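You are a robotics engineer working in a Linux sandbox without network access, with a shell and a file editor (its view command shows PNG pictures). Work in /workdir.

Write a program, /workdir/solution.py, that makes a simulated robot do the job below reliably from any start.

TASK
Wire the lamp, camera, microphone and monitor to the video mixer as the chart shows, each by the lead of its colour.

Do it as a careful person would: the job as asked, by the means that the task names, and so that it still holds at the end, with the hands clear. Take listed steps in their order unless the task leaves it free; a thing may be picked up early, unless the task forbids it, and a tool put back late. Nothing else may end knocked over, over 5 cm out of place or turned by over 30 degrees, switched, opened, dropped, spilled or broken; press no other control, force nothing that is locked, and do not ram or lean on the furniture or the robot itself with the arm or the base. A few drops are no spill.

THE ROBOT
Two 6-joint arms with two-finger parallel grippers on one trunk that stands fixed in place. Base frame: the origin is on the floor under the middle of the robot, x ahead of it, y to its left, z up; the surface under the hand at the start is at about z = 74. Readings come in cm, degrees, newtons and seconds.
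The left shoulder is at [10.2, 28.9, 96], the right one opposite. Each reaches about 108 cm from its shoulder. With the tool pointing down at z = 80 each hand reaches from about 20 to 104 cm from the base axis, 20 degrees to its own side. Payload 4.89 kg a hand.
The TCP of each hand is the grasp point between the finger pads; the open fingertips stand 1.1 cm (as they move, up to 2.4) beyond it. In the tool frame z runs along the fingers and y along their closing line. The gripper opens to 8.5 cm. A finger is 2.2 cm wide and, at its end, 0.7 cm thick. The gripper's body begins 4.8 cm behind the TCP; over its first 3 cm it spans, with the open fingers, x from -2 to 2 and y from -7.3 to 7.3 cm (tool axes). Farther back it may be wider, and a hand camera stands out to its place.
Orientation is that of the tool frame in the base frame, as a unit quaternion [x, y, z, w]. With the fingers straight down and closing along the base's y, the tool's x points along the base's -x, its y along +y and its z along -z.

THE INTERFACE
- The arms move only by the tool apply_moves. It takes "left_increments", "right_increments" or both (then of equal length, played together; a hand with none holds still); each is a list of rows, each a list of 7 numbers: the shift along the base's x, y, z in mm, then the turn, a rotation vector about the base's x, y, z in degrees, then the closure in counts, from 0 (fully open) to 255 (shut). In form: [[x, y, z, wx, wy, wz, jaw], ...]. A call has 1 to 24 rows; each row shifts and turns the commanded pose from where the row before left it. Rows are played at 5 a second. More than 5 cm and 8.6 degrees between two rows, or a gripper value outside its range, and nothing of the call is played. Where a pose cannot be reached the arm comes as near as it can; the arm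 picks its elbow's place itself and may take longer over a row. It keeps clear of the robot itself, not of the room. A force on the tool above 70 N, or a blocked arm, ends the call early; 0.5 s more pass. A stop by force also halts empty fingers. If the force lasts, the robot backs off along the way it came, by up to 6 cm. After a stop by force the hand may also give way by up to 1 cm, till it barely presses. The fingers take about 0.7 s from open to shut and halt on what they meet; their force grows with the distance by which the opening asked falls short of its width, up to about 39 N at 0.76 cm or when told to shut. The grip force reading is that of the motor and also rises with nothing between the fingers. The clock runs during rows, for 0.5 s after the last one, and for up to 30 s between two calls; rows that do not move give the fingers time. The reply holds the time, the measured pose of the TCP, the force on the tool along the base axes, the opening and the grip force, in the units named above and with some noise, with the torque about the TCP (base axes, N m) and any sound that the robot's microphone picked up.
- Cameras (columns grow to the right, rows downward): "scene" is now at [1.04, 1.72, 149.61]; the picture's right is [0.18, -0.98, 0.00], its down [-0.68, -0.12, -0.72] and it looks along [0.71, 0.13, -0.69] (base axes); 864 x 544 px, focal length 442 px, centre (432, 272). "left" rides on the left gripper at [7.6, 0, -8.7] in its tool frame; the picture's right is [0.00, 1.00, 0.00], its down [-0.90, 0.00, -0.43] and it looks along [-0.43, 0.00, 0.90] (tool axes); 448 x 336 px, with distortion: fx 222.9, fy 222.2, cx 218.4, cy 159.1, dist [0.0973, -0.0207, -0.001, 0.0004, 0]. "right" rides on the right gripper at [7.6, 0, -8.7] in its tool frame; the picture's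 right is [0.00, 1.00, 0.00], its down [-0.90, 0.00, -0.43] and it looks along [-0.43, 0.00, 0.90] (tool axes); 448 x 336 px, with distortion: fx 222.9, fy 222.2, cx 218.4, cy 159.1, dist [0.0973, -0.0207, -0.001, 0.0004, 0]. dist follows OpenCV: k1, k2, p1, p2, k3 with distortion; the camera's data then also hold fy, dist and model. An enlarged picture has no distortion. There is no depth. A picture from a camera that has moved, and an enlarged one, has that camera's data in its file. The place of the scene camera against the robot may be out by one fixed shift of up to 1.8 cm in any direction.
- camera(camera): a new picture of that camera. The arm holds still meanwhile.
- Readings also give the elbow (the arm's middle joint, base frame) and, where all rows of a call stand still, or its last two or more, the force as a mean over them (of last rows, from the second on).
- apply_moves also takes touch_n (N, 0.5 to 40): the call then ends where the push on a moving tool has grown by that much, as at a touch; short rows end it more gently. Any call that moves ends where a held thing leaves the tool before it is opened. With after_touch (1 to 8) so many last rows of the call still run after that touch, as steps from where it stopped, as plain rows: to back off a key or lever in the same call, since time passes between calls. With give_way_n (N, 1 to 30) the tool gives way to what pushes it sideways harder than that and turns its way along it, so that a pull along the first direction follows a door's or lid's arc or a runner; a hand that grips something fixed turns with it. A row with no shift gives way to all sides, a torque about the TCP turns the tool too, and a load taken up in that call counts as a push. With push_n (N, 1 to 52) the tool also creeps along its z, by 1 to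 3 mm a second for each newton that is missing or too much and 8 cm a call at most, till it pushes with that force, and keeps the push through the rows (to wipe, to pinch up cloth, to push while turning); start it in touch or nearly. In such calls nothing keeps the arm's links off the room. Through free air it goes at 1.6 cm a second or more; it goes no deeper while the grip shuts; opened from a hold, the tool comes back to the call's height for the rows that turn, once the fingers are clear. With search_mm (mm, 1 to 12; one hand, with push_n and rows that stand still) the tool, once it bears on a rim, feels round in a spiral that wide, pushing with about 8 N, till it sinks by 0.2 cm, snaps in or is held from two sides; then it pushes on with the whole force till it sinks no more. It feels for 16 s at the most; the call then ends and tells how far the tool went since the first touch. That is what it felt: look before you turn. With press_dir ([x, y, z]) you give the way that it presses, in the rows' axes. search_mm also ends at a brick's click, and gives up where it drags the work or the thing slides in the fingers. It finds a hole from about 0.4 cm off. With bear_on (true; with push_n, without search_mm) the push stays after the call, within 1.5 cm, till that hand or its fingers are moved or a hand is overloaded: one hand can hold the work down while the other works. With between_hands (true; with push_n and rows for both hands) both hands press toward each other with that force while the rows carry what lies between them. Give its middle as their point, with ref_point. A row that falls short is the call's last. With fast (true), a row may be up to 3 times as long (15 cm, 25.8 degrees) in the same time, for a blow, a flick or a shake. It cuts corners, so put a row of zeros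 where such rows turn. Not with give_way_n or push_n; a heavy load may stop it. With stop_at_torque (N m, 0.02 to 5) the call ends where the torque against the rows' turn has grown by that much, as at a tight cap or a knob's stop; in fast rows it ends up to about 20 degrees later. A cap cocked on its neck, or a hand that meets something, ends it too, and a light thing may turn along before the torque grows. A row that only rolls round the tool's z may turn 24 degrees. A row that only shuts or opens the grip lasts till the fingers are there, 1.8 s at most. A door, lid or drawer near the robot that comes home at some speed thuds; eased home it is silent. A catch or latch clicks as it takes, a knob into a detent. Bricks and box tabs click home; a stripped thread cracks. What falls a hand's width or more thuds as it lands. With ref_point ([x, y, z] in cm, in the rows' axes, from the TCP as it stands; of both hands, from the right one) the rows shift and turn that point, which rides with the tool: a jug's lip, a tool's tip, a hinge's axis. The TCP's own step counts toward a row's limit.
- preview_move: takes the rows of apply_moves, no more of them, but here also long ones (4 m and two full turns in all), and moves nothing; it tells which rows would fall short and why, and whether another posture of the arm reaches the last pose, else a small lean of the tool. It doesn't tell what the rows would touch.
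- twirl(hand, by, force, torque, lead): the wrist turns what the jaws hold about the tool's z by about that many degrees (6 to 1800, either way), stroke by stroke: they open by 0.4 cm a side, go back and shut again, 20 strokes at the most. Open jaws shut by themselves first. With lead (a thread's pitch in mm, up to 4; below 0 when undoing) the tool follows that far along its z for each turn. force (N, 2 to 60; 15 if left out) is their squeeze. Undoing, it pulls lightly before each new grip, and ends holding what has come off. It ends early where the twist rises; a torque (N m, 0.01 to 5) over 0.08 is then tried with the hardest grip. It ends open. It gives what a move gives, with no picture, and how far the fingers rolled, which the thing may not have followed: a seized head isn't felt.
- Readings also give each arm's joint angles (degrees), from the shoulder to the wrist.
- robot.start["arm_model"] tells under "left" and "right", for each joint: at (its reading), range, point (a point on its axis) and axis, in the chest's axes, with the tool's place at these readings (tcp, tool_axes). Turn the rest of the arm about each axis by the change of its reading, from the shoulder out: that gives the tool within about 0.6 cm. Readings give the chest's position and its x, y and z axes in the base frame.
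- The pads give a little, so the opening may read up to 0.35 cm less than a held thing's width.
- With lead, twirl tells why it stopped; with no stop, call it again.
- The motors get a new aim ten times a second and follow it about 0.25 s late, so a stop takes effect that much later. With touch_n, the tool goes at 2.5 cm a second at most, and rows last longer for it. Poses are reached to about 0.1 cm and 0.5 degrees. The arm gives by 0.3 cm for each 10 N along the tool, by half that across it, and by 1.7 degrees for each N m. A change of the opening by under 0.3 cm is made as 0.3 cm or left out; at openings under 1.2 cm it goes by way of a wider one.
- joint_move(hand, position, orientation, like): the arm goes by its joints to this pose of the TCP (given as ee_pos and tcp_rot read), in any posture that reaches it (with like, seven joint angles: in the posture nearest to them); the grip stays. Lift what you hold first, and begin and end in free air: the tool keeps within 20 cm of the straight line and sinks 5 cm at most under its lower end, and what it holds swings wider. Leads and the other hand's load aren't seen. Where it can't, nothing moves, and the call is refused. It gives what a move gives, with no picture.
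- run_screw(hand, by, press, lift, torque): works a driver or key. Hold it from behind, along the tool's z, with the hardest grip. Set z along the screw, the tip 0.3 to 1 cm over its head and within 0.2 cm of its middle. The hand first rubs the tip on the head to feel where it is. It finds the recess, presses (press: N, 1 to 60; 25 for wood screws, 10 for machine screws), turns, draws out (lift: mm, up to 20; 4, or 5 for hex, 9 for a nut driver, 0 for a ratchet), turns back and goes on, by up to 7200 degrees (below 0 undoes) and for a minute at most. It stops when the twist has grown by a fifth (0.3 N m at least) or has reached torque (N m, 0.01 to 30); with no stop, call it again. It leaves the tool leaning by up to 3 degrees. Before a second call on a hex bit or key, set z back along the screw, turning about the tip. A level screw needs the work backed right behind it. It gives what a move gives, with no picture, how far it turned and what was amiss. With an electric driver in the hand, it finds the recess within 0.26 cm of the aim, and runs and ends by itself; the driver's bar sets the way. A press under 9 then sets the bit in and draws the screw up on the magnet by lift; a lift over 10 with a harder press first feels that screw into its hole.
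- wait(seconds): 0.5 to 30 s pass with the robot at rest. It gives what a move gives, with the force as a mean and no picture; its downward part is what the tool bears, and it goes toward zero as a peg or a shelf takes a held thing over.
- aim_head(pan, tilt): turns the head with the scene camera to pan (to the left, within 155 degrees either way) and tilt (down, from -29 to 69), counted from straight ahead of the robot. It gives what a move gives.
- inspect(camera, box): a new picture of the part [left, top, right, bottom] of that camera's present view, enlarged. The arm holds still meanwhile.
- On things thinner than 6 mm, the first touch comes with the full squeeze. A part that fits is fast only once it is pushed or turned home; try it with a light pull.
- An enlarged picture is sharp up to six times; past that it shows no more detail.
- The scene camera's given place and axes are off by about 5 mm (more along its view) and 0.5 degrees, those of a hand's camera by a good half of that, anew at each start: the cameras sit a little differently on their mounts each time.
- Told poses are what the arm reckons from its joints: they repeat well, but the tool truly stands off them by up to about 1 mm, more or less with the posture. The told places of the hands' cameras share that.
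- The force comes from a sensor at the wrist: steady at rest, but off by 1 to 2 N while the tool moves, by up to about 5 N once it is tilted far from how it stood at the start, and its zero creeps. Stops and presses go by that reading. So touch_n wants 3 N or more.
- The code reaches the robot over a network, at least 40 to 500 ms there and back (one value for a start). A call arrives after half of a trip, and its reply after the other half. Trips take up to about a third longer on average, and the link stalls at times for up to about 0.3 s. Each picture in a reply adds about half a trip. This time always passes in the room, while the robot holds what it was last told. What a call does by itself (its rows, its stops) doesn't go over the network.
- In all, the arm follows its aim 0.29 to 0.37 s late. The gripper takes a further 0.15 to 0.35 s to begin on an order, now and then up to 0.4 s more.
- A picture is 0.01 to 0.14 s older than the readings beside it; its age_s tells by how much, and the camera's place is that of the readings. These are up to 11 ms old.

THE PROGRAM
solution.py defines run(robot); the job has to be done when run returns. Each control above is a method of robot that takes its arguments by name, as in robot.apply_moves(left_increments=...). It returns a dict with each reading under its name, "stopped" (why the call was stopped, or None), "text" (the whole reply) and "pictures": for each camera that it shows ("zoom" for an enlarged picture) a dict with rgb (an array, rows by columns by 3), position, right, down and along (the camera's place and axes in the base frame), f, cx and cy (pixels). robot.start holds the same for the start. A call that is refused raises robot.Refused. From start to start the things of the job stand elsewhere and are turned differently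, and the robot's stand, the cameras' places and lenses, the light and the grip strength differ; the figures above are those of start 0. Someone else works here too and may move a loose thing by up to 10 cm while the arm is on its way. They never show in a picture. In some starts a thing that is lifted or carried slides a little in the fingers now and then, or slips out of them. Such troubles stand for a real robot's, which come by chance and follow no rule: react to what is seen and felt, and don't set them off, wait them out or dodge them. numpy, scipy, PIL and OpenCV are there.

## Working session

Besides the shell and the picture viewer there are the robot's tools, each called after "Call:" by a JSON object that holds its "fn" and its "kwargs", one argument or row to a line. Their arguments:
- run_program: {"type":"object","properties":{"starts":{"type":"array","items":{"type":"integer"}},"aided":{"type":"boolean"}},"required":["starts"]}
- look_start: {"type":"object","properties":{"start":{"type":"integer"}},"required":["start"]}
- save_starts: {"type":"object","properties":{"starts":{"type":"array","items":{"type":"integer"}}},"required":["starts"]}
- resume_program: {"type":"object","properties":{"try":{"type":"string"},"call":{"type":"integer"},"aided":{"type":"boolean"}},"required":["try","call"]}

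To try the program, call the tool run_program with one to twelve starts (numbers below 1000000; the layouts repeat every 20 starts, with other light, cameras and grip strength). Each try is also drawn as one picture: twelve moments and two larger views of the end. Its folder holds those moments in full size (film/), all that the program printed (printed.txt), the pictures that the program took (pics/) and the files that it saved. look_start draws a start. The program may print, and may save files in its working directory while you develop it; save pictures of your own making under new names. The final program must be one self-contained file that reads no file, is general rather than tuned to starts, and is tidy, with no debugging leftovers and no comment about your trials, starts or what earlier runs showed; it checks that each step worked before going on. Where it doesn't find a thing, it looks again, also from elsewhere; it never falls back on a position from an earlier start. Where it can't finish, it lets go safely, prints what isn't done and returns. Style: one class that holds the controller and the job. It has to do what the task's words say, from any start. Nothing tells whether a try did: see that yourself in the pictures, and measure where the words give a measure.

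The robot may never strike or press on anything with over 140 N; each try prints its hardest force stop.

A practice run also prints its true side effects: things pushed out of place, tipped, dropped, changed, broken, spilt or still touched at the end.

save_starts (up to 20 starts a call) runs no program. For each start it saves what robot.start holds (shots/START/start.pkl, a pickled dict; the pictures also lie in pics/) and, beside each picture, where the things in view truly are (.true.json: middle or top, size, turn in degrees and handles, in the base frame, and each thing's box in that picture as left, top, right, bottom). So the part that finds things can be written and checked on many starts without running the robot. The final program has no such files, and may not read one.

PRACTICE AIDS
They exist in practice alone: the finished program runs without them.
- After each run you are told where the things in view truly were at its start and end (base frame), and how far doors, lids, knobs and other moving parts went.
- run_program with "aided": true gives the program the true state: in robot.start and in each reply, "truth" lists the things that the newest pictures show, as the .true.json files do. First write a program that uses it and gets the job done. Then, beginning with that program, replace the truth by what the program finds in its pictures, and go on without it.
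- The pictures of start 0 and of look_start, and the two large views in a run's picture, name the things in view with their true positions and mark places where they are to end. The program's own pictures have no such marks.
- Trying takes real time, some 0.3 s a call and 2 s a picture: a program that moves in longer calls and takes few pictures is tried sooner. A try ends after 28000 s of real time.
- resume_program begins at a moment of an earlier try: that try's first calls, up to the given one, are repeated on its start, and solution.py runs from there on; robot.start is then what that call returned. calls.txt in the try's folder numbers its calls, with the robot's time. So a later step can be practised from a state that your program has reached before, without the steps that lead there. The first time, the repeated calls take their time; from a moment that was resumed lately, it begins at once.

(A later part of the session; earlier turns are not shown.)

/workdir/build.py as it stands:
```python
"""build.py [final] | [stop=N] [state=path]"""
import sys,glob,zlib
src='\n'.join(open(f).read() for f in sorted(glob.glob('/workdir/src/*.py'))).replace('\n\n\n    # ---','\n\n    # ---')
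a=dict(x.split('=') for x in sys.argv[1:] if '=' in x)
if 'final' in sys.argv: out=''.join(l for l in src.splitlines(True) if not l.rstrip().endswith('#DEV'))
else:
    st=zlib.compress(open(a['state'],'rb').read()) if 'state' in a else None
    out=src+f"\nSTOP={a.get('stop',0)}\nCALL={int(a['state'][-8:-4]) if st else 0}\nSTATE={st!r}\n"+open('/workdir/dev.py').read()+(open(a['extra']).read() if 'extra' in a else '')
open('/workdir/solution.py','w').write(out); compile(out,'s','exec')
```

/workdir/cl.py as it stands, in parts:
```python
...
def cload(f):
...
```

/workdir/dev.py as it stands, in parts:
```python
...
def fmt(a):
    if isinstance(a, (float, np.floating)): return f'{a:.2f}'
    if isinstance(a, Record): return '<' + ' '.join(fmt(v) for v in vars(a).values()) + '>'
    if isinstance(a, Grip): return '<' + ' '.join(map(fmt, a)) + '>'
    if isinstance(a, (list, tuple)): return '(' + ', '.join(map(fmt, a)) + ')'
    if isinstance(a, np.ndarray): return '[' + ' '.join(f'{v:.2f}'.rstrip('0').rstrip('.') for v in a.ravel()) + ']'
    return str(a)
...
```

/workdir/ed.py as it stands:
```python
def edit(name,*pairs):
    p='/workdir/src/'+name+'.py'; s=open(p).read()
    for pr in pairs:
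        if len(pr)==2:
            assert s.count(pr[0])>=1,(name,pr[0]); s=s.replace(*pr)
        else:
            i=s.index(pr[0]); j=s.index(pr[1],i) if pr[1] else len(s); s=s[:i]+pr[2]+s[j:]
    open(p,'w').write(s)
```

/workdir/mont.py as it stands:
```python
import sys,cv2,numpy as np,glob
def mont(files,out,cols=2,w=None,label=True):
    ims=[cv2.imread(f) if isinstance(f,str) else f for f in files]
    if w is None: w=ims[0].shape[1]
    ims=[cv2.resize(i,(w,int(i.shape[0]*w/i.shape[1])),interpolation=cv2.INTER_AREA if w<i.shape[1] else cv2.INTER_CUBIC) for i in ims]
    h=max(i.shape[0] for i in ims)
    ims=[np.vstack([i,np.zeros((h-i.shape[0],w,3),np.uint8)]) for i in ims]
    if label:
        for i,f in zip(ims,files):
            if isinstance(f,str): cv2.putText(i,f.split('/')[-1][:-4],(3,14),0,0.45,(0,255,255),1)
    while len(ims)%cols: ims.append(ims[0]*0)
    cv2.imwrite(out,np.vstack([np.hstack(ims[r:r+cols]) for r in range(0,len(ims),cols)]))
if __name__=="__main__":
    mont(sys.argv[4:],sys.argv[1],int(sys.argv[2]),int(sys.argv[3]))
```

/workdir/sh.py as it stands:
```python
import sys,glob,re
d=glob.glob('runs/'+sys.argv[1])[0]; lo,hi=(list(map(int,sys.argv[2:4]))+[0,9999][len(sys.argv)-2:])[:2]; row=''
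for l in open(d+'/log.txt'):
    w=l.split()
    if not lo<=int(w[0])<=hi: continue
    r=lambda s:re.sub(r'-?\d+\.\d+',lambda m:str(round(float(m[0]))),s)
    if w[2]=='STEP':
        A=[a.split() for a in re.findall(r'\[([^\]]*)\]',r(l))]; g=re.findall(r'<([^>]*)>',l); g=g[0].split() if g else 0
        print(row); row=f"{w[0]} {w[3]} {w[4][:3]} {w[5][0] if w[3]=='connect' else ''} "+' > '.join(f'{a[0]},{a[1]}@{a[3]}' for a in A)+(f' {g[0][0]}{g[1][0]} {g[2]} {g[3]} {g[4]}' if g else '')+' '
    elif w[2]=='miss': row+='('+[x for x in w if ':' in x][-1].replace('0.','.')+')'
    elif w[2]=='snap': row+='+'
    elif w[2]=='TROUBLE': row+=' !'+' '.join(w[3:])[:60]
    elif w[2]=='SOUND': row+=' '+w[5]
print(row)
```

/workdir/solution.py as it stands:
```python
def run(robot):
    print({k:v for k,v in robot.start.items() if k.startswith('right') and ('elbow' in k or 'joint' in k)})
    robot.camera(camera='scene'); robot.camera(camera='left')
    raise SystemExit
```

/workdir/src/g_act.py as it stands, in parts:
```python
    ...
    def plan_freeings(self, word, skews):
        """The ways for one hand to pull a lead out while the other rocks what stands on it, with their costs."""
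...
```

```bash
cd /workdir && python - <<'E'
from ed import edit
edit('g_act',('np.linspace(-1.2, 1.6, 15))))','np.linspace(-1, 1.8, 15) - half ** 2 / 14)))'))
E
cat > t37.py <<'E'
from cl import *
done=set()
for f in sorted(glob.glob('cache/*.z'),key=lambda f:(-int(f[6:9]),f)):
    n=int(f.split('start')[1][:3])%20
    D=pickle.loads(zlib.decompress(open(f,'rb').read()))
    P=[k for k,l in D['leads'].items() if l['pinned_by'] and (n,k) not in done]
    if not P: continue
    w=cload(f)
    for k in P:
        done.add((n,k)); o=sorted(w.plan_freeings(k,(0,)),key=lambda o:o[0])
        print(n,k[:3],len(o),o and (round(o[0][0],1),fmt(o[0][1].args[2:])))
E
python t37.py | sed 's/np.float64//'; python build.py
```

```text
3 LAM 6 ((-2.1), '(<right True -20 0.20 0 0>, ((LAMP, 0, 5)))')
4 CAM 18 ((-2.3), '(<right True -20 0.20 0 0>, ((MIXER, 0, 8), (CAMERA, 0, 20)))')
6 MIC 28 ((-2.5), '(<right True -20 0.20 0 0>, ((MIXER, 0, 20)))')
8 MIC 9 ((-2.0), '(<right True -20 0.20 0 0>, ((MIXER, 0, 20), (MIC, 0, 5)))')
10 CAM 23 ((-2.6), '(<left True -20 0.20 0 0>, ((MIXER, 0, 20)))')
12 LAM 0 []
12 MIC 31 ((-2.3), '(<right True -20 0.20 0 0>, ((MIXER, 0, 8)))')
14 MON 22 ((-2.2), '(<left True -35 0.20 0 0>, ((MONITOR, 0, 20)))')
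16 MIC 25 ((-2.3), '(<right True -35 0.20 0 0>, ((MIXER, 0, 20)))')
2 MON 17 ((-2.1), '(<right True -35 0.20 0 0>, ((MONITOR, 0, 35)))')
5 LAM 6 ((-1.9), '(<right True -20 0.20 0 0>, ((LAMP, 0, 5)))')
13 MIC 22 ((-2.2), '(<right True -35 0.20 0 0>, ((MIC, 0, 20)))')
15 LAM 0 []
15 CAM 16 ((-2.2), '(<right True -20 0.20 0 0>, ((MIXER, 0, 20)))')
15 MIC 10 ((1.0), '(<right True -35 0.20 0 0>, ((MIXER, 0, 20), (MIC, -20, 20)))')
7 MIC 20 ((-2.4), '(<left True -20 0.20 0 0>, ((MIXER, 0, 8), (MIC, 0, 20)))')
0 LAM 13 ((-0.9), '(<left True -20 0.20 0 0>, ((CAMERA, 40, 50)))')
0 CAM 8 ((-1.8), '(<right True -48 0.20 0 0>, ((CAMERA, 0, 5)))')
8 LAM 0 []
```

```bash
cd /workdir && grep -h "STEP free LAMP" runs/031_start392/log.txt runs/025_start37[25]/log.txt runs/031_start388/log.txt| cut -c1-150; cat > t38.py <<'E'
from cl import *
for a in ('392_0030','375_0030'):
    w=cload(glob.glob(f'cache/*{a}*')[0]); print(w.poses['LAMP'],w.leads['LAMP'].plugs)
    for sk in ((35,-35),(65,-65,90)):
        o=sorted(w.plan_freeings('LAMP',sk),key=lambda o:o[0]); print(len(o),o and (round(o[0][0],1),fmt(o[0][1].args[1:])))
E
python t38.py; grep "lead LAMP.*(LAMP\|lead LAMP.*(CAM\|lead LAMP.*(MIX" runs/031_start388/log.txt | head -3
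```

```text
63 t146 STEP free LAMP [60.11 36.88 74.62 158.7 0] <right True -20 0.20 35 0> ((LAMP, 0, 5))
61 t136 STEP free LAMP [60.15 36.92 74.68 158.31 0] <right True -20 0.20 35 0> ((LAMP, 0, 5))
121 t259 STEP free LAMP [67.42 35.39 74.72 156.99 0] <right True -35 0.20 35 0> ((LAMP, 0, 20))
[73.85 41.29 77.02  4.4 ] [array([ 65.27,  49.83,  74.62, 158.71,   0.  ]), array([ 60.1 ,  36.88,  74.62, 158.65,   0.  ])]
8 (np.float64(-2.0), '([60.1 36.88 74.62 158.65 0], <right True -20 0.20 35 0>, ((LAMP, 0, 5)))')
11 (np.float64(-2.0), '([60.1 36.88 74.62 158.65 0], <right True -20 0.55 65 0>, ((LAMP, 0, 5)))')
[83.01 41.88 77.12  0.88] [array([ 72.89,  48.23,  74.72, 156.79,   0.  ]), array([ 67.43,  35.39,  74.72, 156.91,   0.  ])]
4 (np.float64(-1.9), '([67.43 35.39 74.72 156.91 0], <right True -35 0.20 35 0>, ((LAMP, 0, 20)))')
11 (np.float64(-2.2), '([67.43 35.39 74.72 156.91 0], <right True -20 0.55 65 0>, ((LAMP, 0, 20)))')
```

Call:
{"fn": "run_program", "kwargs": {
  "starts": [404,406,411,412,414,417,387,408,415,418]
}}

```text
start 404: the program ran to its end; ended at 619 s after 289 calls; force stops 1, the hardest at 70 N; side effects: none; picture: runs/038_start404/film.png
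truly, at the start (base frame, cm): red lead middle [72.8, 41.9, 74.3]; red plug middle [61.9, 47.8, 74.6], turned -84.0 degrees; red plug middle [63.4, 33.9, 74.6], turned -84.0 degrees; blue lead middle [76.8, 14.9, 74.3]; blue plug middle [66.7, 22.1, 74.6], turned -91.0 degrees; blue plug middle [66.5, 8.1, 74.6], turned -91.0 degrees; yellow lead middle [73.3, 2.9, 74.4]; yellow plug middle [66.6, 0.7, 74.6], turned -89.0 degrees; yellow plug middle [66.2, 14.7, 74.6], turned -89.0 degrees; green lead middle [75.5, -23.2, 74.5]; green plug middle [71.3, -28.4, 74.6], turned -88.0 degrees; green plug middle [70.8, -14.4, 74.6], turned -88.0 degrees; video camera middle [82.1, 23.5, 82.1], turned -87.0 degrees; video lamp middle [85.4, 36.7, 84.2], turned -90.0 degrees; field monitor middle [81.5, -24.0, 83.0], turned -90.0 degrees; desk microphone middle [81.7, -11.5, 84.0], turned -94.0 degrees
truly, at the end (base frame, cm): red lead middle [71.8, 48.8, 74.8]; red plug middle [61.0, 48.5, 74.6], turned -36.0 degrees; red plug middle [78.4, 36.7, 77.0], turned 91.0 degrees; blue lead middle [67.1, 13.9, 74.6]; blue plug middle [63.7, 17.4, 74.6], turned 61.0 degrees; blue plug middle [53.3, 7.1, 75.0], turned 111.0 degrees; yellow lead middle [71.5, 3.3, 74.3]; yellow plug middle [66.5, 0.8, 74.6], turned -88.0 degrees; yellow plug middle [62.6, 15.4, 74.6], turned -93.0 degrees; green lead middle [62.8, -15.9, 75.3]; green plug middle [74.4, -24.0, 77.0], turned 89.0 degrees; green plug middle [51.8, -13.2, 74.6], turned -50.0 degrees; video mixer middle [81.8, 5.5, 76.4], turned -90.0 degrees; video camera middle [82.1, 23.5, 82.0], turned -88.0 degrees; video lamp middle [85.4, 36.7, 84.2], turned -90.0 degrees; desk microphone middle [81.7, -11.5, 84.0], turned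 -94.0 degrees
truly, parts that move: brown carton right bottom flap turns from 90 (shut) to 0 (open) degrees: -0 at the start, -0 to -0 on the way, -0 at the end
MIC lead: the fingers missed the yellow plug
CAMERA lead: the fingers missed the blue plug
MIC lead: the fingers missed the yellow plug
MIC lead: the fingers missed the yellow plug
CAMERA lead: the fingers missed the blue plug
MIC lead: the fingers missed the yellow plug
CAMERA lead: the fingers missed the blue plug
MIC lead: the fingers missed the yellow plug
Stopped: stopped in row 2 (left hand): the force on the tool passed its limit at 70 N (the readings are from after the stop); the commanded pose is now the measured one
Not plugged in: LAMP lead at the mixer, CAMERA lead at the device, CAMERA lead at the mixer, MIC lead at the device, MIC lead at the mixer, MONITOR lead at the mixer

start 406: the program ran to its end; ended at 1120 s after 603 calls; force stops 0; side effects: none; picture: runs/038_start406/film.png
truly, at the start (base frame, cm): red lead middle [72.4, 28.3, 74.5]; red plug middle [67.3, 30.0, 74.6], turned -93.0 degrees; red plug middle [66.6, 16.0, 74.6], turned -93.0 degrees; blue lead middle [70.1, 11.9, 74.5]; blue plug middle [66.0, 24.5, 74.6], turned -123.0 degrees; blue plug middle [58.4, 12.8, 74.6], turned -123.0 degrees; yellow lead middle [75.3, 4.6, 74.3]; yellow plug middle [64.6, -1.9, 74.6], turned -93.0 degrees; yellow plug middle [65.2, 12.1, 74.6], turned -93.0 degrees; green lead middle [70.6, -23.7, 74.3]; green plug middle [63.0, -31.2, 74.6], turned -73.0 degrees; green plug middle [59.0, -17.8, 74.6], turned -73.0 degrees; field monitor middle [81.1, -24.6, 83.0], turned -89.0 degrees; desk microphone middle [79.3, -11.6, 84.0], turned -91.0 degrees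; video lamp middle [80.1, 36.9, 84.2], turned -87.0 degrees; video mixer middle [81.9, 5.3, 76.5], turned -89.0 degrees
truly, at the end (base frame, cm): red lead middle [73.1, 24.2, 78.8]; red plug middle [73.1, 36.6, 77.0], turned 93.0 degrees; red plug middle [78.8, 13.2, 80.3], turned -87.0 degrees; blue lead middle [76.1, 13.7, 80.8]; blue plug middle [71.9, 23.2, 77.0], turned 95.0 degrees; blue plug middle [78.9, 9.2, 80.3], turned -89.0 degrees; yellow lead middle [75.2, -5.4, 82.3]; yellow plug middle [72.5, -11.5, 77.0], turned 88.0 degrees; yellow plug middle [79.1, 1.2, 80.1], turned -90.0 degrees; green lead middle [75.5, -14.2, 81.5]; green plug middle [74.0, -24.7, 77.0], turned 91.0 degrees; green plug middle [79.2, -2.8, 80.4], turned -89.0 degrees; brown carton right bottom flap middle [61.5, 81.5, 74.6], turned to -0.0 degrees (shut 90.0, open 0.0)
truly, parts that move: brown carton right bottom flap turns from 90 (shut) to 0 (open) degrees: -0 at the start, -0 to -0 on the way, -0 at the end
LAMP lead: a cable lies against the red plug
All four leads are plugged in.

start 411: the program ran to its end; ended at 757 s after 407 calls; force stops 1, the hardest at 70 N; side effects: none; picture: runs/038_start411/film.png
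truly, at the start (base frame, cm): red lead middle [75.7, 36.3, 74.3]; red plug middle [71.9, 45.9, 74.6], turned -117.0 degrees; red plug middle [65.5, 33.5, 74.6], turned -117.0 degrees; blue lead middle [68.6, 23.7, 74.3]; blue plug middle [58.7, 32.7, 74.6], turned -91.0 degrees; blue plug middle [58.5, 18.7, 74.6], turned -91.0 degrees; yellow lead middle [75.2, -15.2, 75.0]; yellow plug middle [65.3, -23.6, 74.6], turned -120.0 degrees; yellow plug middle [72.3, -11.5, 74.6], turned -120.0 degrees; green lead middle [73.0, -24.1, 74.3]; green plug middle [68.0, -30.7, 74.6], turned -70.0 degrees; green plug middle [63.2, -17.6, 74.6], turned -70.0 degrees; field monitor middle [80.7, -24.4, 83.0], turned -86.0 degrees; desk microphone middle [83.3, -11.7, 84.0], turned -91.0 degrees; video mixer middle [82.5, 5.5, 76.4], turned -90.0 degrees; video camera middle [83.2, 23.8, 82.0], turned -89.0 degrees
truly, at the end (base frame, cm): red lead middle [76.3, 24.7, 82.3]; red plug middle [76.2, 37.1, 76.9], turned 86.0 degrees; red plug middle [79.6, 13.5, 80.3], turned -90.0 degrees; blue lead middle [75.0, 19.7, 79.9]; blue plug middle [75.6, 23.7, 77.0], turned 91.0 degrees; blue plug middle [79.6, 9.5, 80.4], turned -89.0 degrees; yellow lead middle [76.1, -8.8, 81.6]; yellow plug middle [79.6, 1.5, 80.1], turned -91.0 degrees; yellow plug middle [76.5, -11.6, 77.0], turned 89.0 degrees; green lead middle [75.9, -13.7, 82.1]; green plug middle [73.7, -24.9, 77.0], turned 94.0 degrees; green plug middle [79.6, -2.5, 80.4], turned -90.0 degrees; brown carton right bottom flap middle [61.5, 81.5, 74.6], turned to -0.0 degrees (shut 90.0, open 0.0)
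truly, parts that move: brown carton right bottom flap turns from 90 (shut) to 0 (open) degrees: -0 at the start, -0 to -0 on the way, -0 at the end; brown carton right wall turns from 90 (shut) to 0 (open) degrees: 2 at the start, 2 to 2 on the way, 2 at the end
MIC lead: stopped in row 2 (right hand): the force on the tool passed its limit at 70 N (the readings are from after the stop); the commanded pose is now the measured one
All four leads are plugged in.

start 412: the program ran to its end; ended at 879 s after 471 calls; force stops 0; side effects: none; picture: runs/038_start412/film.png
truly, at the start (base frame, cm): red lead middle [72.3, 39.6, 74.3]; red plug middle [65.4, 49.9, 74.6], turned -112.0 degrees; red plug middle [60.2, 36.9, 74.6], turned -112.0 degrees; blue lead middle [74.1, 19.6, 74.6]; blue plug middle [71.1, 26.0, 74.6], turned -110.0 degrees; blue plug middle [66.4, 12.8, 74.6], turned -110.0 degrees; yellow lead middle [73.2, -3.3, 74.3]; yellow plug middle [61.2, -6.8, 74.6], turned -107.0 degrees; yellow plug middle [65.4, 6.5, 74.6], turned -107.0 degrees; green lead middle [67.6, -18.7, 74.3]; green plug middle [60.3, -28.6, 74.6], turned -71.0 degrees; green plug middle [55.7, -15.4, 74.6], turned -71.0 degrees; video lamp middle [79.4, 41.6, 84.3], turned -86.0 degrees; field monitor middle [81.8, -20.7, 83.0], turned -97.0 degrees; video camera middle [81.8, 28.4, 82.0], turned -92.0 degrees; desk microphone middle [84.2, -6.9, 84.0], turned -89.0 degrees
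truly, at the end (base frame, cm): red lead middle [73.6, 27.6, 78.4]; red plug middle [72.3, 41.1, 77.0], turned 95.0 degrees; red plug middle [78.4, 17.9, 80.3], turned -89.0 degrees; blue lead middle [72.3, 22.2, 78.8]; blue plug middle [78.3, 13.9, 80.4], turned -89.0 degrees; blue plug middle [74.2, 28.6, 77.0], turned 88.0 degrees; yellow lead middle [75.3, -4.1, 78.8]; yellow plug middle [78.5, 5.9, 80.1], turned -91.0 degrees; yellow plug middle [77.4, -7.0, 77.0], turned 91.0 degrees; green lead middle [72.8, -6.1, 79.1]; green plug middle [78.5, 1.8, 80.4], turned -90.0 degrees; green plug middle [74.8, -19.8, 77.0], turned 82.0 degrees
truly, parts that move: brown carton right bottom flap turns from 90 (shut) to 0 (open) degrees: -0 at the start, -0 to -0 on the way, -0 at the end
CAMERA lead: the plug did not go in
All four leads are plugged in.

start 414: the program ran to its end; ended at 691 s after 333 calls; force stops 0; side effects: none; picture: runs/038_start414/film.png
truly, at the start (base frame, cm): red lead middle [72.0, 41.3, 74.3]; red plug middle [59.8, 43.8, 74.6], turned -67.0 degrees; red plug middle [65.3, 30.9, 74.6], turned -67.0 degrees; blue lead middle [73.7, 15.3, 74.4]; blue plug middle [68.3, 21.4, 74.6], turned -88.0 degrees; blue plug middle [68.9, 7.4, 74.6], turned -88.0 degrees; yellow lead middle [74.2, -5.7, 74.4]; yellow plug middle [65.5, -14.3, 74.6], turned -102.0 degrees; yellow plug middle [68.3, -0.6, 74.6], turned -102.0 degrees; green lead middle [76.7, -27.0, 74.3]; green plug middle [65.8, -32.8, 74.6], turned -96.0 degrees; green plug middle [67.3, -18.9, 74.6], turned -96.0 degrees; field monitor middle [82.0, -24.7, 83.1], turned -92.0 degrees; video camera middle [79.6, 23.6, 82.0], turned -86.0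 degrees; desk microphone middle [85.7, -11.3, 84.0], turned -91.0 degrees
truly, at the end (base frame, cm): red lead middle [76.4, 27.5, 81.0]; red plug middle [79.6, 13.5, 80.3], turned -90.0 degrees; red plug middle [76.0, 36.4, 77.0], turned 97.0 degrees; blue lead middle [55.1, 24.0, 73.0]; blue plug middle [48.1, 22.7, 61.8], turned -50.0 degrees; blue plug middle [72.0, 23.1, 77.0], turned 94.0 degrees; yellow lead middle [74.7, -8.6, 80.2]; yellow plug middle [79.6, 1.5, 80.1], turned -90.0 degrees; yellow plug middle [78.8, -11.2, 77.0], turned 90.0 degrees; green lead middle [73.6, -10.9, 82.4]; green plug middle [79.6, -2.5, 80.4], turned -90.0 degrees; green plug middle [74.9, -24.4, 77.0], turned 88.0 degrees; brown carton right bottom flap middle [61.5, 81.5, 74.6], turned to -0.0 degrees (shut 90.0, open 0.0)
truly, parts that move: brown carton right bottom flap turns from 90 (shut) to 0 (open) degrees: -0 at the start, -0 to -0 on the way, -0 at the end
Not plugged in: CAMERA lead at the mixer

start 417: the program ran to its end; ended at 1155 s after 565 calls; force stops 0; side effects: none; picture: runs/038_start417/film.png
truly, at the start (base frame, cm): red lead middle [71.0, 24.1, 74.3]; red plug middle [60.0, 30.0, 74.6], turned -84.0 degrees; red plug middle [61.5, 16.0, 74.6], turned -84.0 degrees; blue lead middle [68.6, 12.5, 74.4]; blue plug middle [60.8, 22.1, 74.6], turned -107.0 degrees; blue plug middle [56.9, 8.7, 74.6], turned -106.0 degrees; yellow lead middle [72.4, -0.3, 74.4]; yellow plug middle [62.3, -1.1, 74.6], turned -107.0 degrees; yellow plug middle [66.4, 12.3, 74.6], turned -107.0 degrees; green lead middle [68.4, -31.3, 74.3]; green plug middle [56.1, -32.4, 74.6], turned -119.0 degrees; green plug middle [63.0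, -20.2, 74.6], turned -119.0 degrees; video lamp middle [87.1, 38.3, 84.2], turned -69.0 degrees; video camera middle [82.0, 24.0, 82.1], turned -90.0 degrees; red tape gun middle [72.4, 60.4, 76.9], turned 10.0 degrees; field monitor middle [81.9, -24.3, 83.0], turned -91.0 degrees
truly, at the end (base frame, cm): red lead middle [76.6, 24.3, 77.7]; red plug middle [79.6, 13.5, 80.3], turned -90.0 degrees; red plug middle [80.4, 35.7, 77.0], turned 110.0 degrees; blue lead middle [71.7, 29.8, 75.1]; blue plug middle [74.2, 43.6, 75.3], turned 57.0 degrees; blue plug middle [74.4, 24.0, 77.0], turned 90.0 degrees; yellow lead middle [74.5, -3.2, 83.1]; yellow plug middle [79.7, 1.5, 80.1], turned -89.0 degrees; yellow plug middle [76.4, -11.7, 77.0], turned 92.0 degrees; green lead middle [72.2, -13.3, 78.4]; green plug middle [79.7, -2.6, 80.4], turned -90.0 degrees; green plug middle [74.8, -24.2, 77.0], turned 86.0 degrees; brown carton right bottom flap middle [61.5, 81.5, 74.6], turned to -0.0 degrees (shut 90.0, open 0.0)
truly, parts that move: brown carton right bottom flap turns from 90 (shut) to 0 (open) degrees: -0 at the start, -0 to -0 on the way, -0 at the end; brown carton back bottom flap turns from 90 (shut) to 0 (open) degrees: 0 at the start, 0 to 0 on the way, 0 at the end; brown carton right wall turns from 90 (shut) to 0 (open) degrees: 2 at the start, 2 to 2 on the way, 2 at the end; brown carton right top flap turns from 90 (shut) to 0 (open) degrees: -0 at the start, -0 to -0 on the way, -0 at the end
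CAMERA lead: the blue plug does not show clearly
CAMERA lead: the blue plug does not show clearly
CAMERA lead: the blue plug does not show clearly
CAMERA lead: the blue plug does not show clearly
CAMERA lead: the fingers closed to 1.2 cm on the blue plug
CAMERA lead: the blue plug does not show clearly
CAMERA lead: the blue plug does not show clearly
CAMERA lead: the blue plug does not show clearly
Not plugged in: CAMERA lead at the mixer

start 387: the program ran to its end; ended at 62 s after 29 calls; force stops 0; side effects: none; picture: runs/038_start387/film.png
truly, at the start (base frame, cm): red lead middle [72.8, 25.1, 74.4]; red plug middle [67.6, 36.1, 74.6], turned -119.0 degrees; red plug middle [60.3, 24.2, 74.6], turned -120.0 degrees; blue lead middle [74.4, 22.4, 74.3]; blue plug middle [64.6, 30.3, 74.6], turned -96.0 degrees; blue plug middle [63.8, 16.3, 74.6], turned -95.0 degrees; yellow lead middle [78.5, -7.9, 74.3]; yellow plug middle [68.3, -15.2, 74.6], turned -89.0 degrees; yellow plug middle [67.9, -1.2, 74.6], turned -89.0 degrees; green lead middle [64.9, -31.4, 74.3]; green plug middle [54.9, -38.7, 74.6], turned -88.0 degrees; green plug middle [54.5, -24.7, 74.6], turned -88.0 degrees; desk microphone middle [81.5, -17.1, 84.0], turned -90.0 degrees; field monitor middle [81.5, -29.0, 83.0], turned -90.0 degrees; video lamp middle [83.4, 32.6, 84.2], turned -75.0 degrees
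truly, at the end (base frame, cm): red lead middle [72.8, 25.1, 74.4]; red plug middle [67.6, 36.1, 74.6], turned -119.0 degrees; red plug middle [60.3, 24.2, 74.6], turned -120.0 degrees; blue lead middle [74.4, 22.4, 74.3]; blue plug middle [64.6, 30.3, 74.6], turned -96.0 degrees; blue plug middle [63.8, 16.3, 74.6], turned -95.0 degrees; yellow lead middle [78.5, -7.9, 74.3]; yellow plug middle [68.3, -15.2, 74.6], turned -89.0 degrees; yellow plug middle [67.9, -1.2, 74.6], turned -89.0 degrees; green lead middle [64.9, -31.4, 74.3]; green plug middle [54.9, -38.7, 74.6], turned -88.0 degrees; green plug middle [54.5, -24.7, 74.6], turned -88.0 degrees; desk microphone middle [81.5, -17.1, 84.0], turned -90.0 degrees; field monitor middle [81.5, -29.0, 83.0], turned -90.0 degrees; video mixer middle [82.5, 0.5, 76.5], turned -90.0 degrees; brown carton right bottom flap middle [61.5, 76.5, 74.6], turned to -0.0 degrees (shut 90.0, open 0.0)
truly, parts that move: brown carton right bottom flap turns from 90 (shut) to 0 (open) degrees: -0 at the start, -0 to -0 on the way, -0 at the end; brown carton back bottom flap turns from 90 (shut) to 0 (open) degrees: 0 at the start, 0 to 0 on the way, 0 at the end
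Stopped: the right camera does not show the fingers clearly
Not plugged in: LAMP lead at the device, LAMP lead at the mixer, CAMERA lead at the device, CAMERA lead at the mixer, MIC lead at the device, MIC lead at the mixer, MONITOR lead at the device, MONITOR lead at the mixer

start 408: the program ran to its end; ended at 938 s after 433 calls; force stops 0; side effects: none; picture: runs/038_start408/film.png
truly, at the start (base frame, cm): red lead middle [71.4, 40.7, 74.3]; red plug middle [64.4, 50.9, 74.6], turned -111.0 degrees; red plug middle [59.4, 37.8, 74.6], turned -111.0 degrees; blue lead middle [71.6, 5.5, 74.3]; blue plug middle [62.8, 14.1, 74.6], turned -100.0 degrees; blue plug middle [60.3, 0.3, 74.6], turned -100.0 degrees; yellow lead middle [75.9, 1.9, 74.4]; yellow plug middle [68.1, -8.0, 74.6], turned -72.0 degrees; yellow plug middle [63.7, 5.2, 74.6], turned -73.0 degrees; green lead middle [71.4, -16.2, 74.3]; green plug middle [64.1, -26.2, 74.6], turned -70.0 degrees; green plug middle [59.4, -13.0, 74.6], turned -70.0 degrees; desk microphone middle [81.5, -7.0, 84.0], turned -90.0 degrees; video camera middle [82.0, 28.5, 82.0], turned -87.0 degrees; field monitor middle [85.3, -19.9, 83.0], turned -88.0 degrees; video lamp middle [86.2, 41.8, 84.2], turned -89.0 degrees
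truly, at the end (base frame, cm): red lead middle [76.4, 27.5, 77.8]; red plug middle [79.1, 41.5, 77.0], turned 95.0 degrees; red plug middle [81.6, 18.0, 80.3], turned -89.0 degrees; blue lead middle [78.6, 19.4, 81.7]; blue plug middle [74.4, 28.0, 77.0], turned 95.0 degrees; blue plug middle [81.7, 14.0, 80.3], turned -89.0 degrees; yellow lead middle [74.0, -1.4, 79.5]; yellow plug middle [74.6, -7.0, 77.0], turned 90.0 degrees; yellow plug middle [81.9, 6.0, 80.1], turned -90.0 degrees; green lead middle [78.6, -8.6, 80.2]; green plug middle [78.2, -20.2, 77.0], turned 92.0 degrees; green plug middle [81.9, 2.0, 80.4], turned -90.0 degrees
truly, parts that move: brown carton right bottom flap turns from 90 (shut) to 0 (open) degrees: -0 at the start, -0 to -0 on the way, -0 at the end
All four leads are plugged in.

start 415: the program ran to its end; ended at 1041 s after 550 calls; force stops 1, the hardest at 70 N; side effects: none; picture: runs/038_start415/film.png
truly, at the start (base frame, cm): red lead middle [79.8, 37.7, 74.3]; red plug middle [73.1, 48.2, 74.6], turned -113.0 degrees; red plug middle [67.6, 35.3, 74.6], turned -113.0 degrees; blue lead middle [78.4, 5.6, 74.3]; blue plug middle [72.5, 16.5, 74.6], turned -117.0 degrees; blue plug middle [66.2, 4.0, 74.6], turned -117.0 degrees; yellow lead middle [85.0, -0.4, 74.3]; yellow plug middle [75.7, -8.8, 74.7], turned -81.0 degrees; yellow plug middle [73.7, 5.0, 74.6], turned -82.0 degrees; green lead middle [77.9, -10.9, 74.3]; green plug middle [73.2, -22.3, 74.6], turned -57.0 degrees; green plug middle [65.5, -10.6, 74.6], turned -57.0 degrees; video lamp middle [88.8, 41.9, 84.3], turned -89.0 degrees; red tape gun middle [77.4, 65.4, 76.9], turned 10.0 degrees; video camera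 middle [89.1, 28.6, 82.1], turned -90.0 degrees; field monitor middle [89.2, -21.0, 83.0], turned -98.0 degrees
truly, at the end (base frame, cm): red lead middle [82.5, 29.5, 83.2]; red plug middle [81.7, 41.8, 77.0], turned 91.0 degrees; red plug middle [85.8, 18.2, 80.3], turned -89.0 degrees; blue lead middle [83.4, 18.9, 82.7]; blue plug middle [81.4, 28.5, 76.9], turned 94.0 degrees; blue plug middle [85.9, 14.2, 80.3], turned -90.0 degrees; yellow lead middle [83.8, 2.9, 79.6]; yellow plug middle [84.8, -7.1, 77.0], turned 94.0 degrees; yellow plug middle [86.1, 6.2, 80.1], turned -88.0 degrees; green lead middle [84.7, -8.4, 82.2]; green plug middle [82.2, -19.9, 76.9], turned 81.0 degrees; green plug middle [86.2, 2.2, 80.4], turned -90.0 degrees
truly, parts that move: brown carton right wall turns from 90 (shut) to 0 (open) degrees: 2 at the start, 2 to 2 on the way, 2 at the end; brown carton right bottom flap turns from 90 (shut) to 0 (open) degrees: -0 at the start, -0 to -0 on the way, -0 at the end
CAMERA lead: stopped in row 2 (left hand): the force on the tool passed its limit at 70 N (the readings are from after the stop); the commanded pose is now the measured one
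All four leads are plugged in.

start 418: the program ran to its end; ended at 948 s after 503 calls; force stops 0; side effects: none; picture: runs/038_start418/film.png
truly, at the start (base frame, cm): red lead middle [68.5, 41.6, 74.3]; red plug middle [57.8, 47.8, 74.6], turned -86.0 degrees; red plug middle [58.9, 33.8, 74.6], turned -86.0 degrees; blue lead middle [68.8, 7.6, 74.4]; blue plug middle [58.3, 10.5, 74.6], turned -80.0 degrees; blue plug middle [60.7, -3.3, 74.6], turned -80.0 degrees; yellow lead middle [72.8, 0.9, 75.1]; yellow plug middle [69.1, -1.4, 74.6], turned -76.0 degrees; yellow plug middle [65.7, 12.2, 74.6], turned -76.0 degrees; green lead middle [67.0, -16.4, 74.3]; green plug middle [56.8, -23.3, 74.6], turned -91.0 degrees; green plug middle [56.9, -9.3, 74.6], turned -91.0 degrees; video lamp middle [82.2, 36.5, 84.2], turned -86.0 degrees; field monitor middle [81.5, -25.6, 83.0], turned -97.0 degrees; video camera middle [82.0, 24.0, 82.0], turned -90.0 degrees; desk microphone middle [83.3, -11.3, 84.0], turned -91.0 degrees
truly, at the end (base frame, cm): red lead middle [75.6, 23.9, 83.4]; red plug middle [75.2, 36.0, 76.9], turned 94.0 degrees; red plug middle [77.7, 13.0, 80.3], turned -90.0 degrees; blue lead middle [72.3, 14.7, 79.2]; blue plug middle [74.4, 23.9, 77.0], turned 91.0 degrees; blue plug middle [77.7, 9.0, 80.4], turned 91.0 degrees; yellow lead middle [70.1, -2.0, 79.8]; yellow plug middle [77.7, 1.0, 80.1], turned -89.0 degrees; yellow plug middle [75.5, -11.0, 77.0], turned 89.0 degrees; green lead middle [70.3, -13.7, 78.9]; green plug middle [77.7, -3.0, 80.4], turned -90.0 degrees; green plug middle [74.5, -24.7, 76.9], turned 83.0 degrees; brown carton right bottom flap middle [61.5, 81.5, 74.6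], turned to -0.0 degrees (shut 90.0, open 0.0)
truly, parts that move: brown carton right bottom flap turns from 90 (shut) to 0 (open) degrees: -0 at the start, -0 to -0 on the way, -0 at the end
MIC lead: the plug did not go in
MIC lead: the plug did not go in
CAMERA lead: stopped in row 2 (right hand): the held thing left the tool; the commanded pose is now the measured one
All four leads are plugged in.
```

```bash
cd /workdir && python sh.py 038_start404 | cut -c1-110; grep " pick " runs/038_start404/log.txt | tail -9 | cut -d' ' -f1,4- | cut -c1-130; grep mount runs/038_start387/log.txt | tail -1; python mont.py my/a.png 3 620 $(ls runs/038_start404/sv_*.jpg | sed -n '1,6p')
```

```text
32 free CAM  66,8@179 rT -20 0.20 0 
76 shift MIC  64,15@181 > 62,5@80 lT 0 0.55 0  !the fingers missed the yellow plug
91 connect LAM F 63,34@186 lF 20 0.15 0 +
121 shift CAM  64,18@152 > 57,30@-60 lT 0 0.55 0  !the fingers missed the blue plug
136 shift MIC  64,16@177 > 62,5@80 lT 0 0.55 0  !the fingers missed the yellow plug
151 shift MIC  63,15@181 > 61,4@80 lT 0 0.55 0  !the fingers missed the yellow plug
166 shift CAM  64,18@513 > 58,27@-60 lT 0 0.55 0  !the fingers missed the blue plug
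181 shift MIC  63,15@176 > 61,2@80 lT 0 0.55 0  !the fingers missed the yellow plug
196 shift CAM  64,17@152 > 58,27@-60 lT 0 0.55 0  !the fingers missed the blue plug
211 shift MON  71,-28@182 > 63,-28@0 rT 0 0.20 0 
230 shift MON  70,-15@174 > 56,-15@0 rT 0 0.20 0 
249 connect MON F 63,-28@191 rF 20 0.15 0 +
279 shift MIC  63,15@177 > 61,5@80 lT 0 0.55 0  !the fingers missed the yellow plug
140 MIC <left True 0 0.55 0 0> [-0.03 -0.07 0 0.73 0] propped [0.01 0 -0.06 0.04 0.53] 0.37 0.52
155 MIC <left True 0 0.55 0 0> [-0.02 -0.06 0 0.3 0] propped [0 0 -0.04 -0.01 0.82] 0.12 0.53
170 CAMERA <left True 0 0.55 0 0> [-0.03 -0.06 0 0.42 0] propped [0.01 0 -0.01 0.28 -0.95] 0.15 0.53
185 MIC <left True 0 0.55 0 0> [-0.02 -0.08 0 0.33 0] propped [0.02 0 -0.06 0.01 0.8] 0.18 0.52
200 CAMERA <left True 0 0.55 0 0> [-0.01 -0.05 0 0.35 0] propped [0.03 -0.01 -0.08 0.12 -0.37] 0.29 0.54
215 MONITOR <right True 0 0.20 0 0> [0.08 0.04 0 0.32 0] propped [0.04 0 -0.07 0.08 -0.69] 0.00 0.56
234 MONITOR <right True 0 0.20 0 0> [0.06 -0 0 0.12 0] propped [-0 0 -0.02 0.12 -0.8] 0.00 0.52
256 MONITOR <right False 20 0.15 0 0> [0.16 -0.1 0 -0.03 0] propped [-0.05 -0 -0.07 -0.13 0.64] 0.00 0.50
283 MIC <left True 0 0.55 0 0> [-0.04 -0.09 0 0.79 0] propped [-0.01 0 -0.01 0.09 0.53] 0.26 0.51
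29 t61 mount right [-0.42 -0.06 0.34] 0.20 0.09
```

View /workdir/my/a.png

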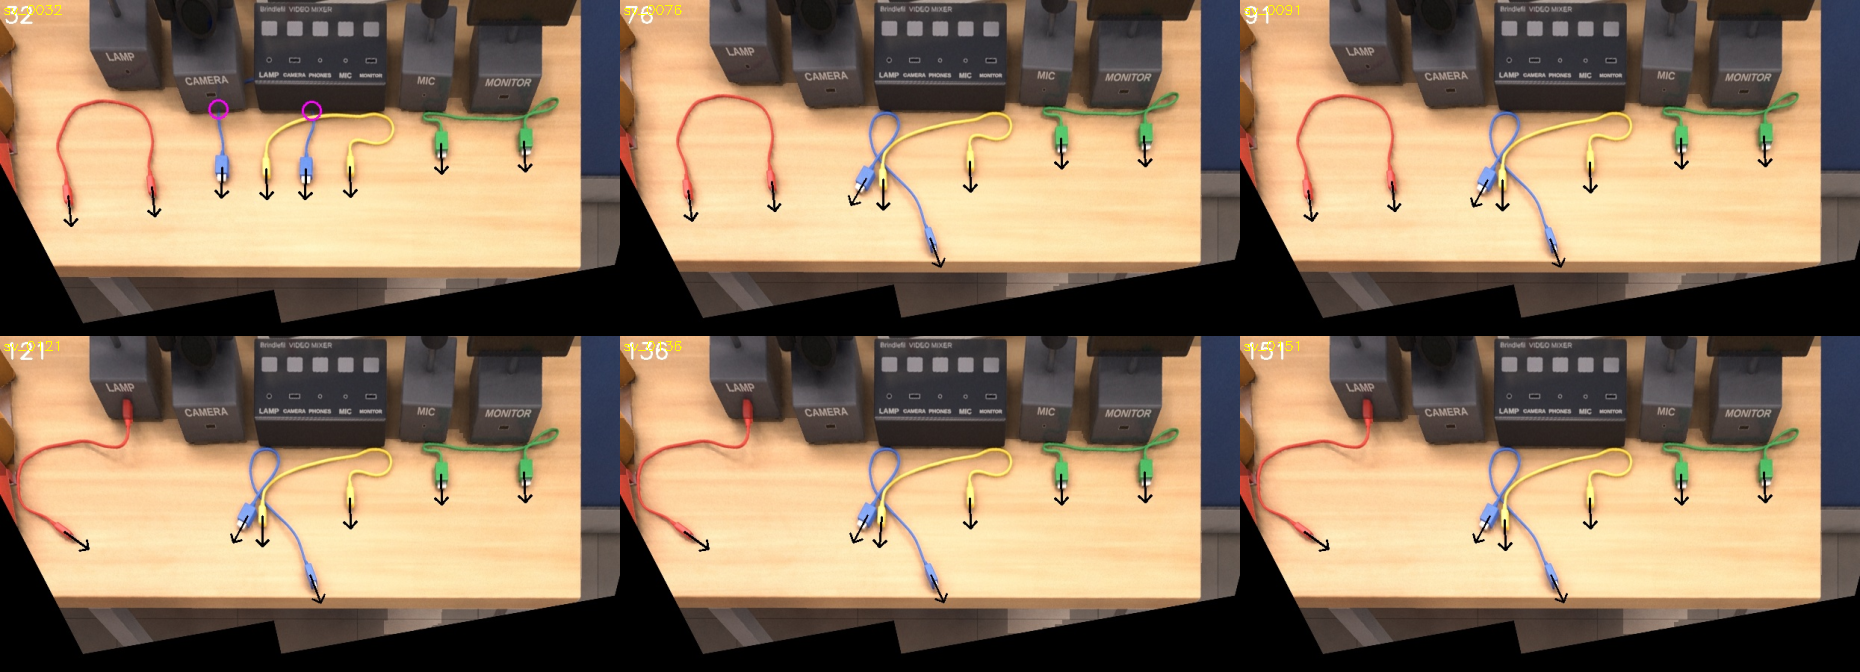

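```bash
cd /workdir && tail -6 runs/038_start404/moves.txt | cut -c1-120; awk '$1>=82 && $1<=88' runs/038_start404/moves.txt | cut -c1-100; python sh.py 038_start414 | cut -c1-110; python sh.py 038_start417 | cut -c1-110; python mont.py my/a.png 3 620 $(ls runs/038_start414/sv_*.jpg | tail -6) $(ls runs/038_start417/sv_*.jpg | sed -n '1p;4p;5p;6p;7p;9p;11p;13p;18p')
```

```text
284 l [62.8 15.4 79.5 -2.5 0 0] dev [-0.02 -0.03 0.02] [0.3 0.1 -0.3] F [-0 -0 0]
285 l [62.8 15.4 77.6 -2.5 0 0] dev [0 -0.05 -0.01] [-0.1 0 0.3] F [-0 -0 1] stopped in row 6 (left hand): the force on 
286 l [62.8 15.4 77.6 -2.5 0 0] dev [-0.01 -0.06 0.01] [-0.1 0 0.3] F [-0 -0 0]
287 l [62.8 15.4 77.6 -2.5 0 0] dev [0.04 0.06 0] [-0.1 0 -0.2] F [-1 -0 2]
288 l [62.8 15.4 77.6 -2.5 0 0] dev [0.03 0.07 -0.04] [-0.1 0 -0.2] F [-1 0 2]
289 l [62.8 15.4 77.6 -2.5 0 0] dev [-0.06 -0.04 0.02] [0.5 0.1 -0.3] F [-0 0 -0] stops so far: 1, the hardest at 70 N s
82 l [63.7 15.3 77.6 1.9 0 0] dev [-0.02 -0 -0.02] [-0.2 -0 0.2] F [1 -0 1] stopped in row 6 (left h
83 l [63.7 15.3 77.6 1.9 0 0] dev [-0.03 -0.01 0] [-0.2 -0 0.2] F [1 -0 1]
84 l [63.7 15.3 77.6 1.9 0 0] dev [0.09 0.01 0.02] [0.3 0.1 -0.3] F [0 -0 -0]
85 l [63.7 15.3 77.6 1.9 0 0] dev [-0.05 0.03 -0.03] [-0.2 -0 0.2] F [0 -1 0]
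86 l [63.7 15.3 77.6 1.9 0 0] dev [0 0.04 -0.03] [0.3 -0.3 0.2] F [0 -1 0]
87 l [63.7 15.3 82.6 1.9 0 0] dev [0.01 -0.07 -0.01] [-0.3 0.1 -0.3] F [1 -0 -1]

32 free MON  68,-19@174 lT -35 0.20 0 
66 shift MIC  66,-14@169 > 58,-7@-40 rT 0 0.55 0 
85 connect MIC F 69,-1@168 rF 20 0.15 0 +
116 connect LAM F 65,31@203 lF 20 0.15 0 +
145 shift MON  65,-33@207 > 60,-24@-60 rT 0 0.20 0 
164 connect MON F 56,-21@195 rF 20 0.15 0 +
194 shift CAM  68,21@183 > 57,21@0 lT 0 0.20 0 
213 connect CAM F 68,8@217 lF 20 0.15 0 +
242 connect MON T 59,-24@199 rT 34 0.15 0 +
272 connect LAM T 60,44@203 lT 34 0.15 0 +
302 connect MIC T 56,-7@76 rT 34 0.15 0 +

32 tug CAM  65,21@-5 > 75,34@-5 
45 shift MIC  67,14@159 > 68,3@100 lT 0 0.20 0 
64 tug CAM  66,11@26 > 71,15@26 
77 connect MON F 63,-20@151 rF 20 0.15 0 +
107 connect MIC F 66,3@246 rF 20 0.15 0 +
136 shift CAM  62,11@209 > 66,-12@100 lT 0 0.20 0 
155 shift CAM  66,-11@275 > 63,-29@80 rT 0 0.20 0 
174 shift CAM  69,12@111 > 72,-4@100 lT 20 0.20 0 
194 connect LAM F 69,6@245 lF 20 0.15 0 +
223 connect CAM F 62,-26@238 rF 20 0.15 0 +
254 shift MIC  63,-3@208 > 59,-26@80 rT 0 0.20 0 
273 connect MON T 55,-33@101 rT 34 0.15 0 +
304 connect LAM T 69,10@262 lT 34 0.15 0 +
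334 connect CAM T 71,-5@294 lT 34 0.15 0  !the blue plug does not show clearly
343 connect MIC T 61,-22@283 rT 34 0.15 0 +
375 shift CAM  71,-5@293 > 68,9@-80 rT 0 0.55 0 
396 connect CAM T 69,9@122 rT 28 0.15 0  !the blue plug does not show clearly
405 shift CAM  69,9@122 > 68,17@-80 lT 0 0.55 0 
424 connect CAM T 68,17@103 lT 34 0.15 0  !the blue plug does not show clearly
433 shift CAM  68,17@103 > 67,22@-80 lT 0 0.55 0 
452 connect CAM T 68,22@90 rT 34 0.15 0  !the blue plug does not show clearly
462 shift CAM  68,22@90 > 70,36@-100 lT 0 0.55 0 
481 connect CAM T 73,33@52 rT 40 0.15 0  !the fingers closed to 1.2 cm on the blue plug
500 shift CAM  74,32@44 > 72,38@-80 lT 35 0.55 0 
519 connect CAM T 75,39@52 lT 34 0.15 0  !the blue plug does not show clearly
528 connect CAM T 75,39@52 lT 34 0.15 0  !the blue plug does not show clearly
537 shift CAM  75,39@52 > 73,47@-80 lT 0 0.55 0 
556 connect CAM T 75,44@225 lT 28 0.15 0  !the blue plug does not show clearly
```

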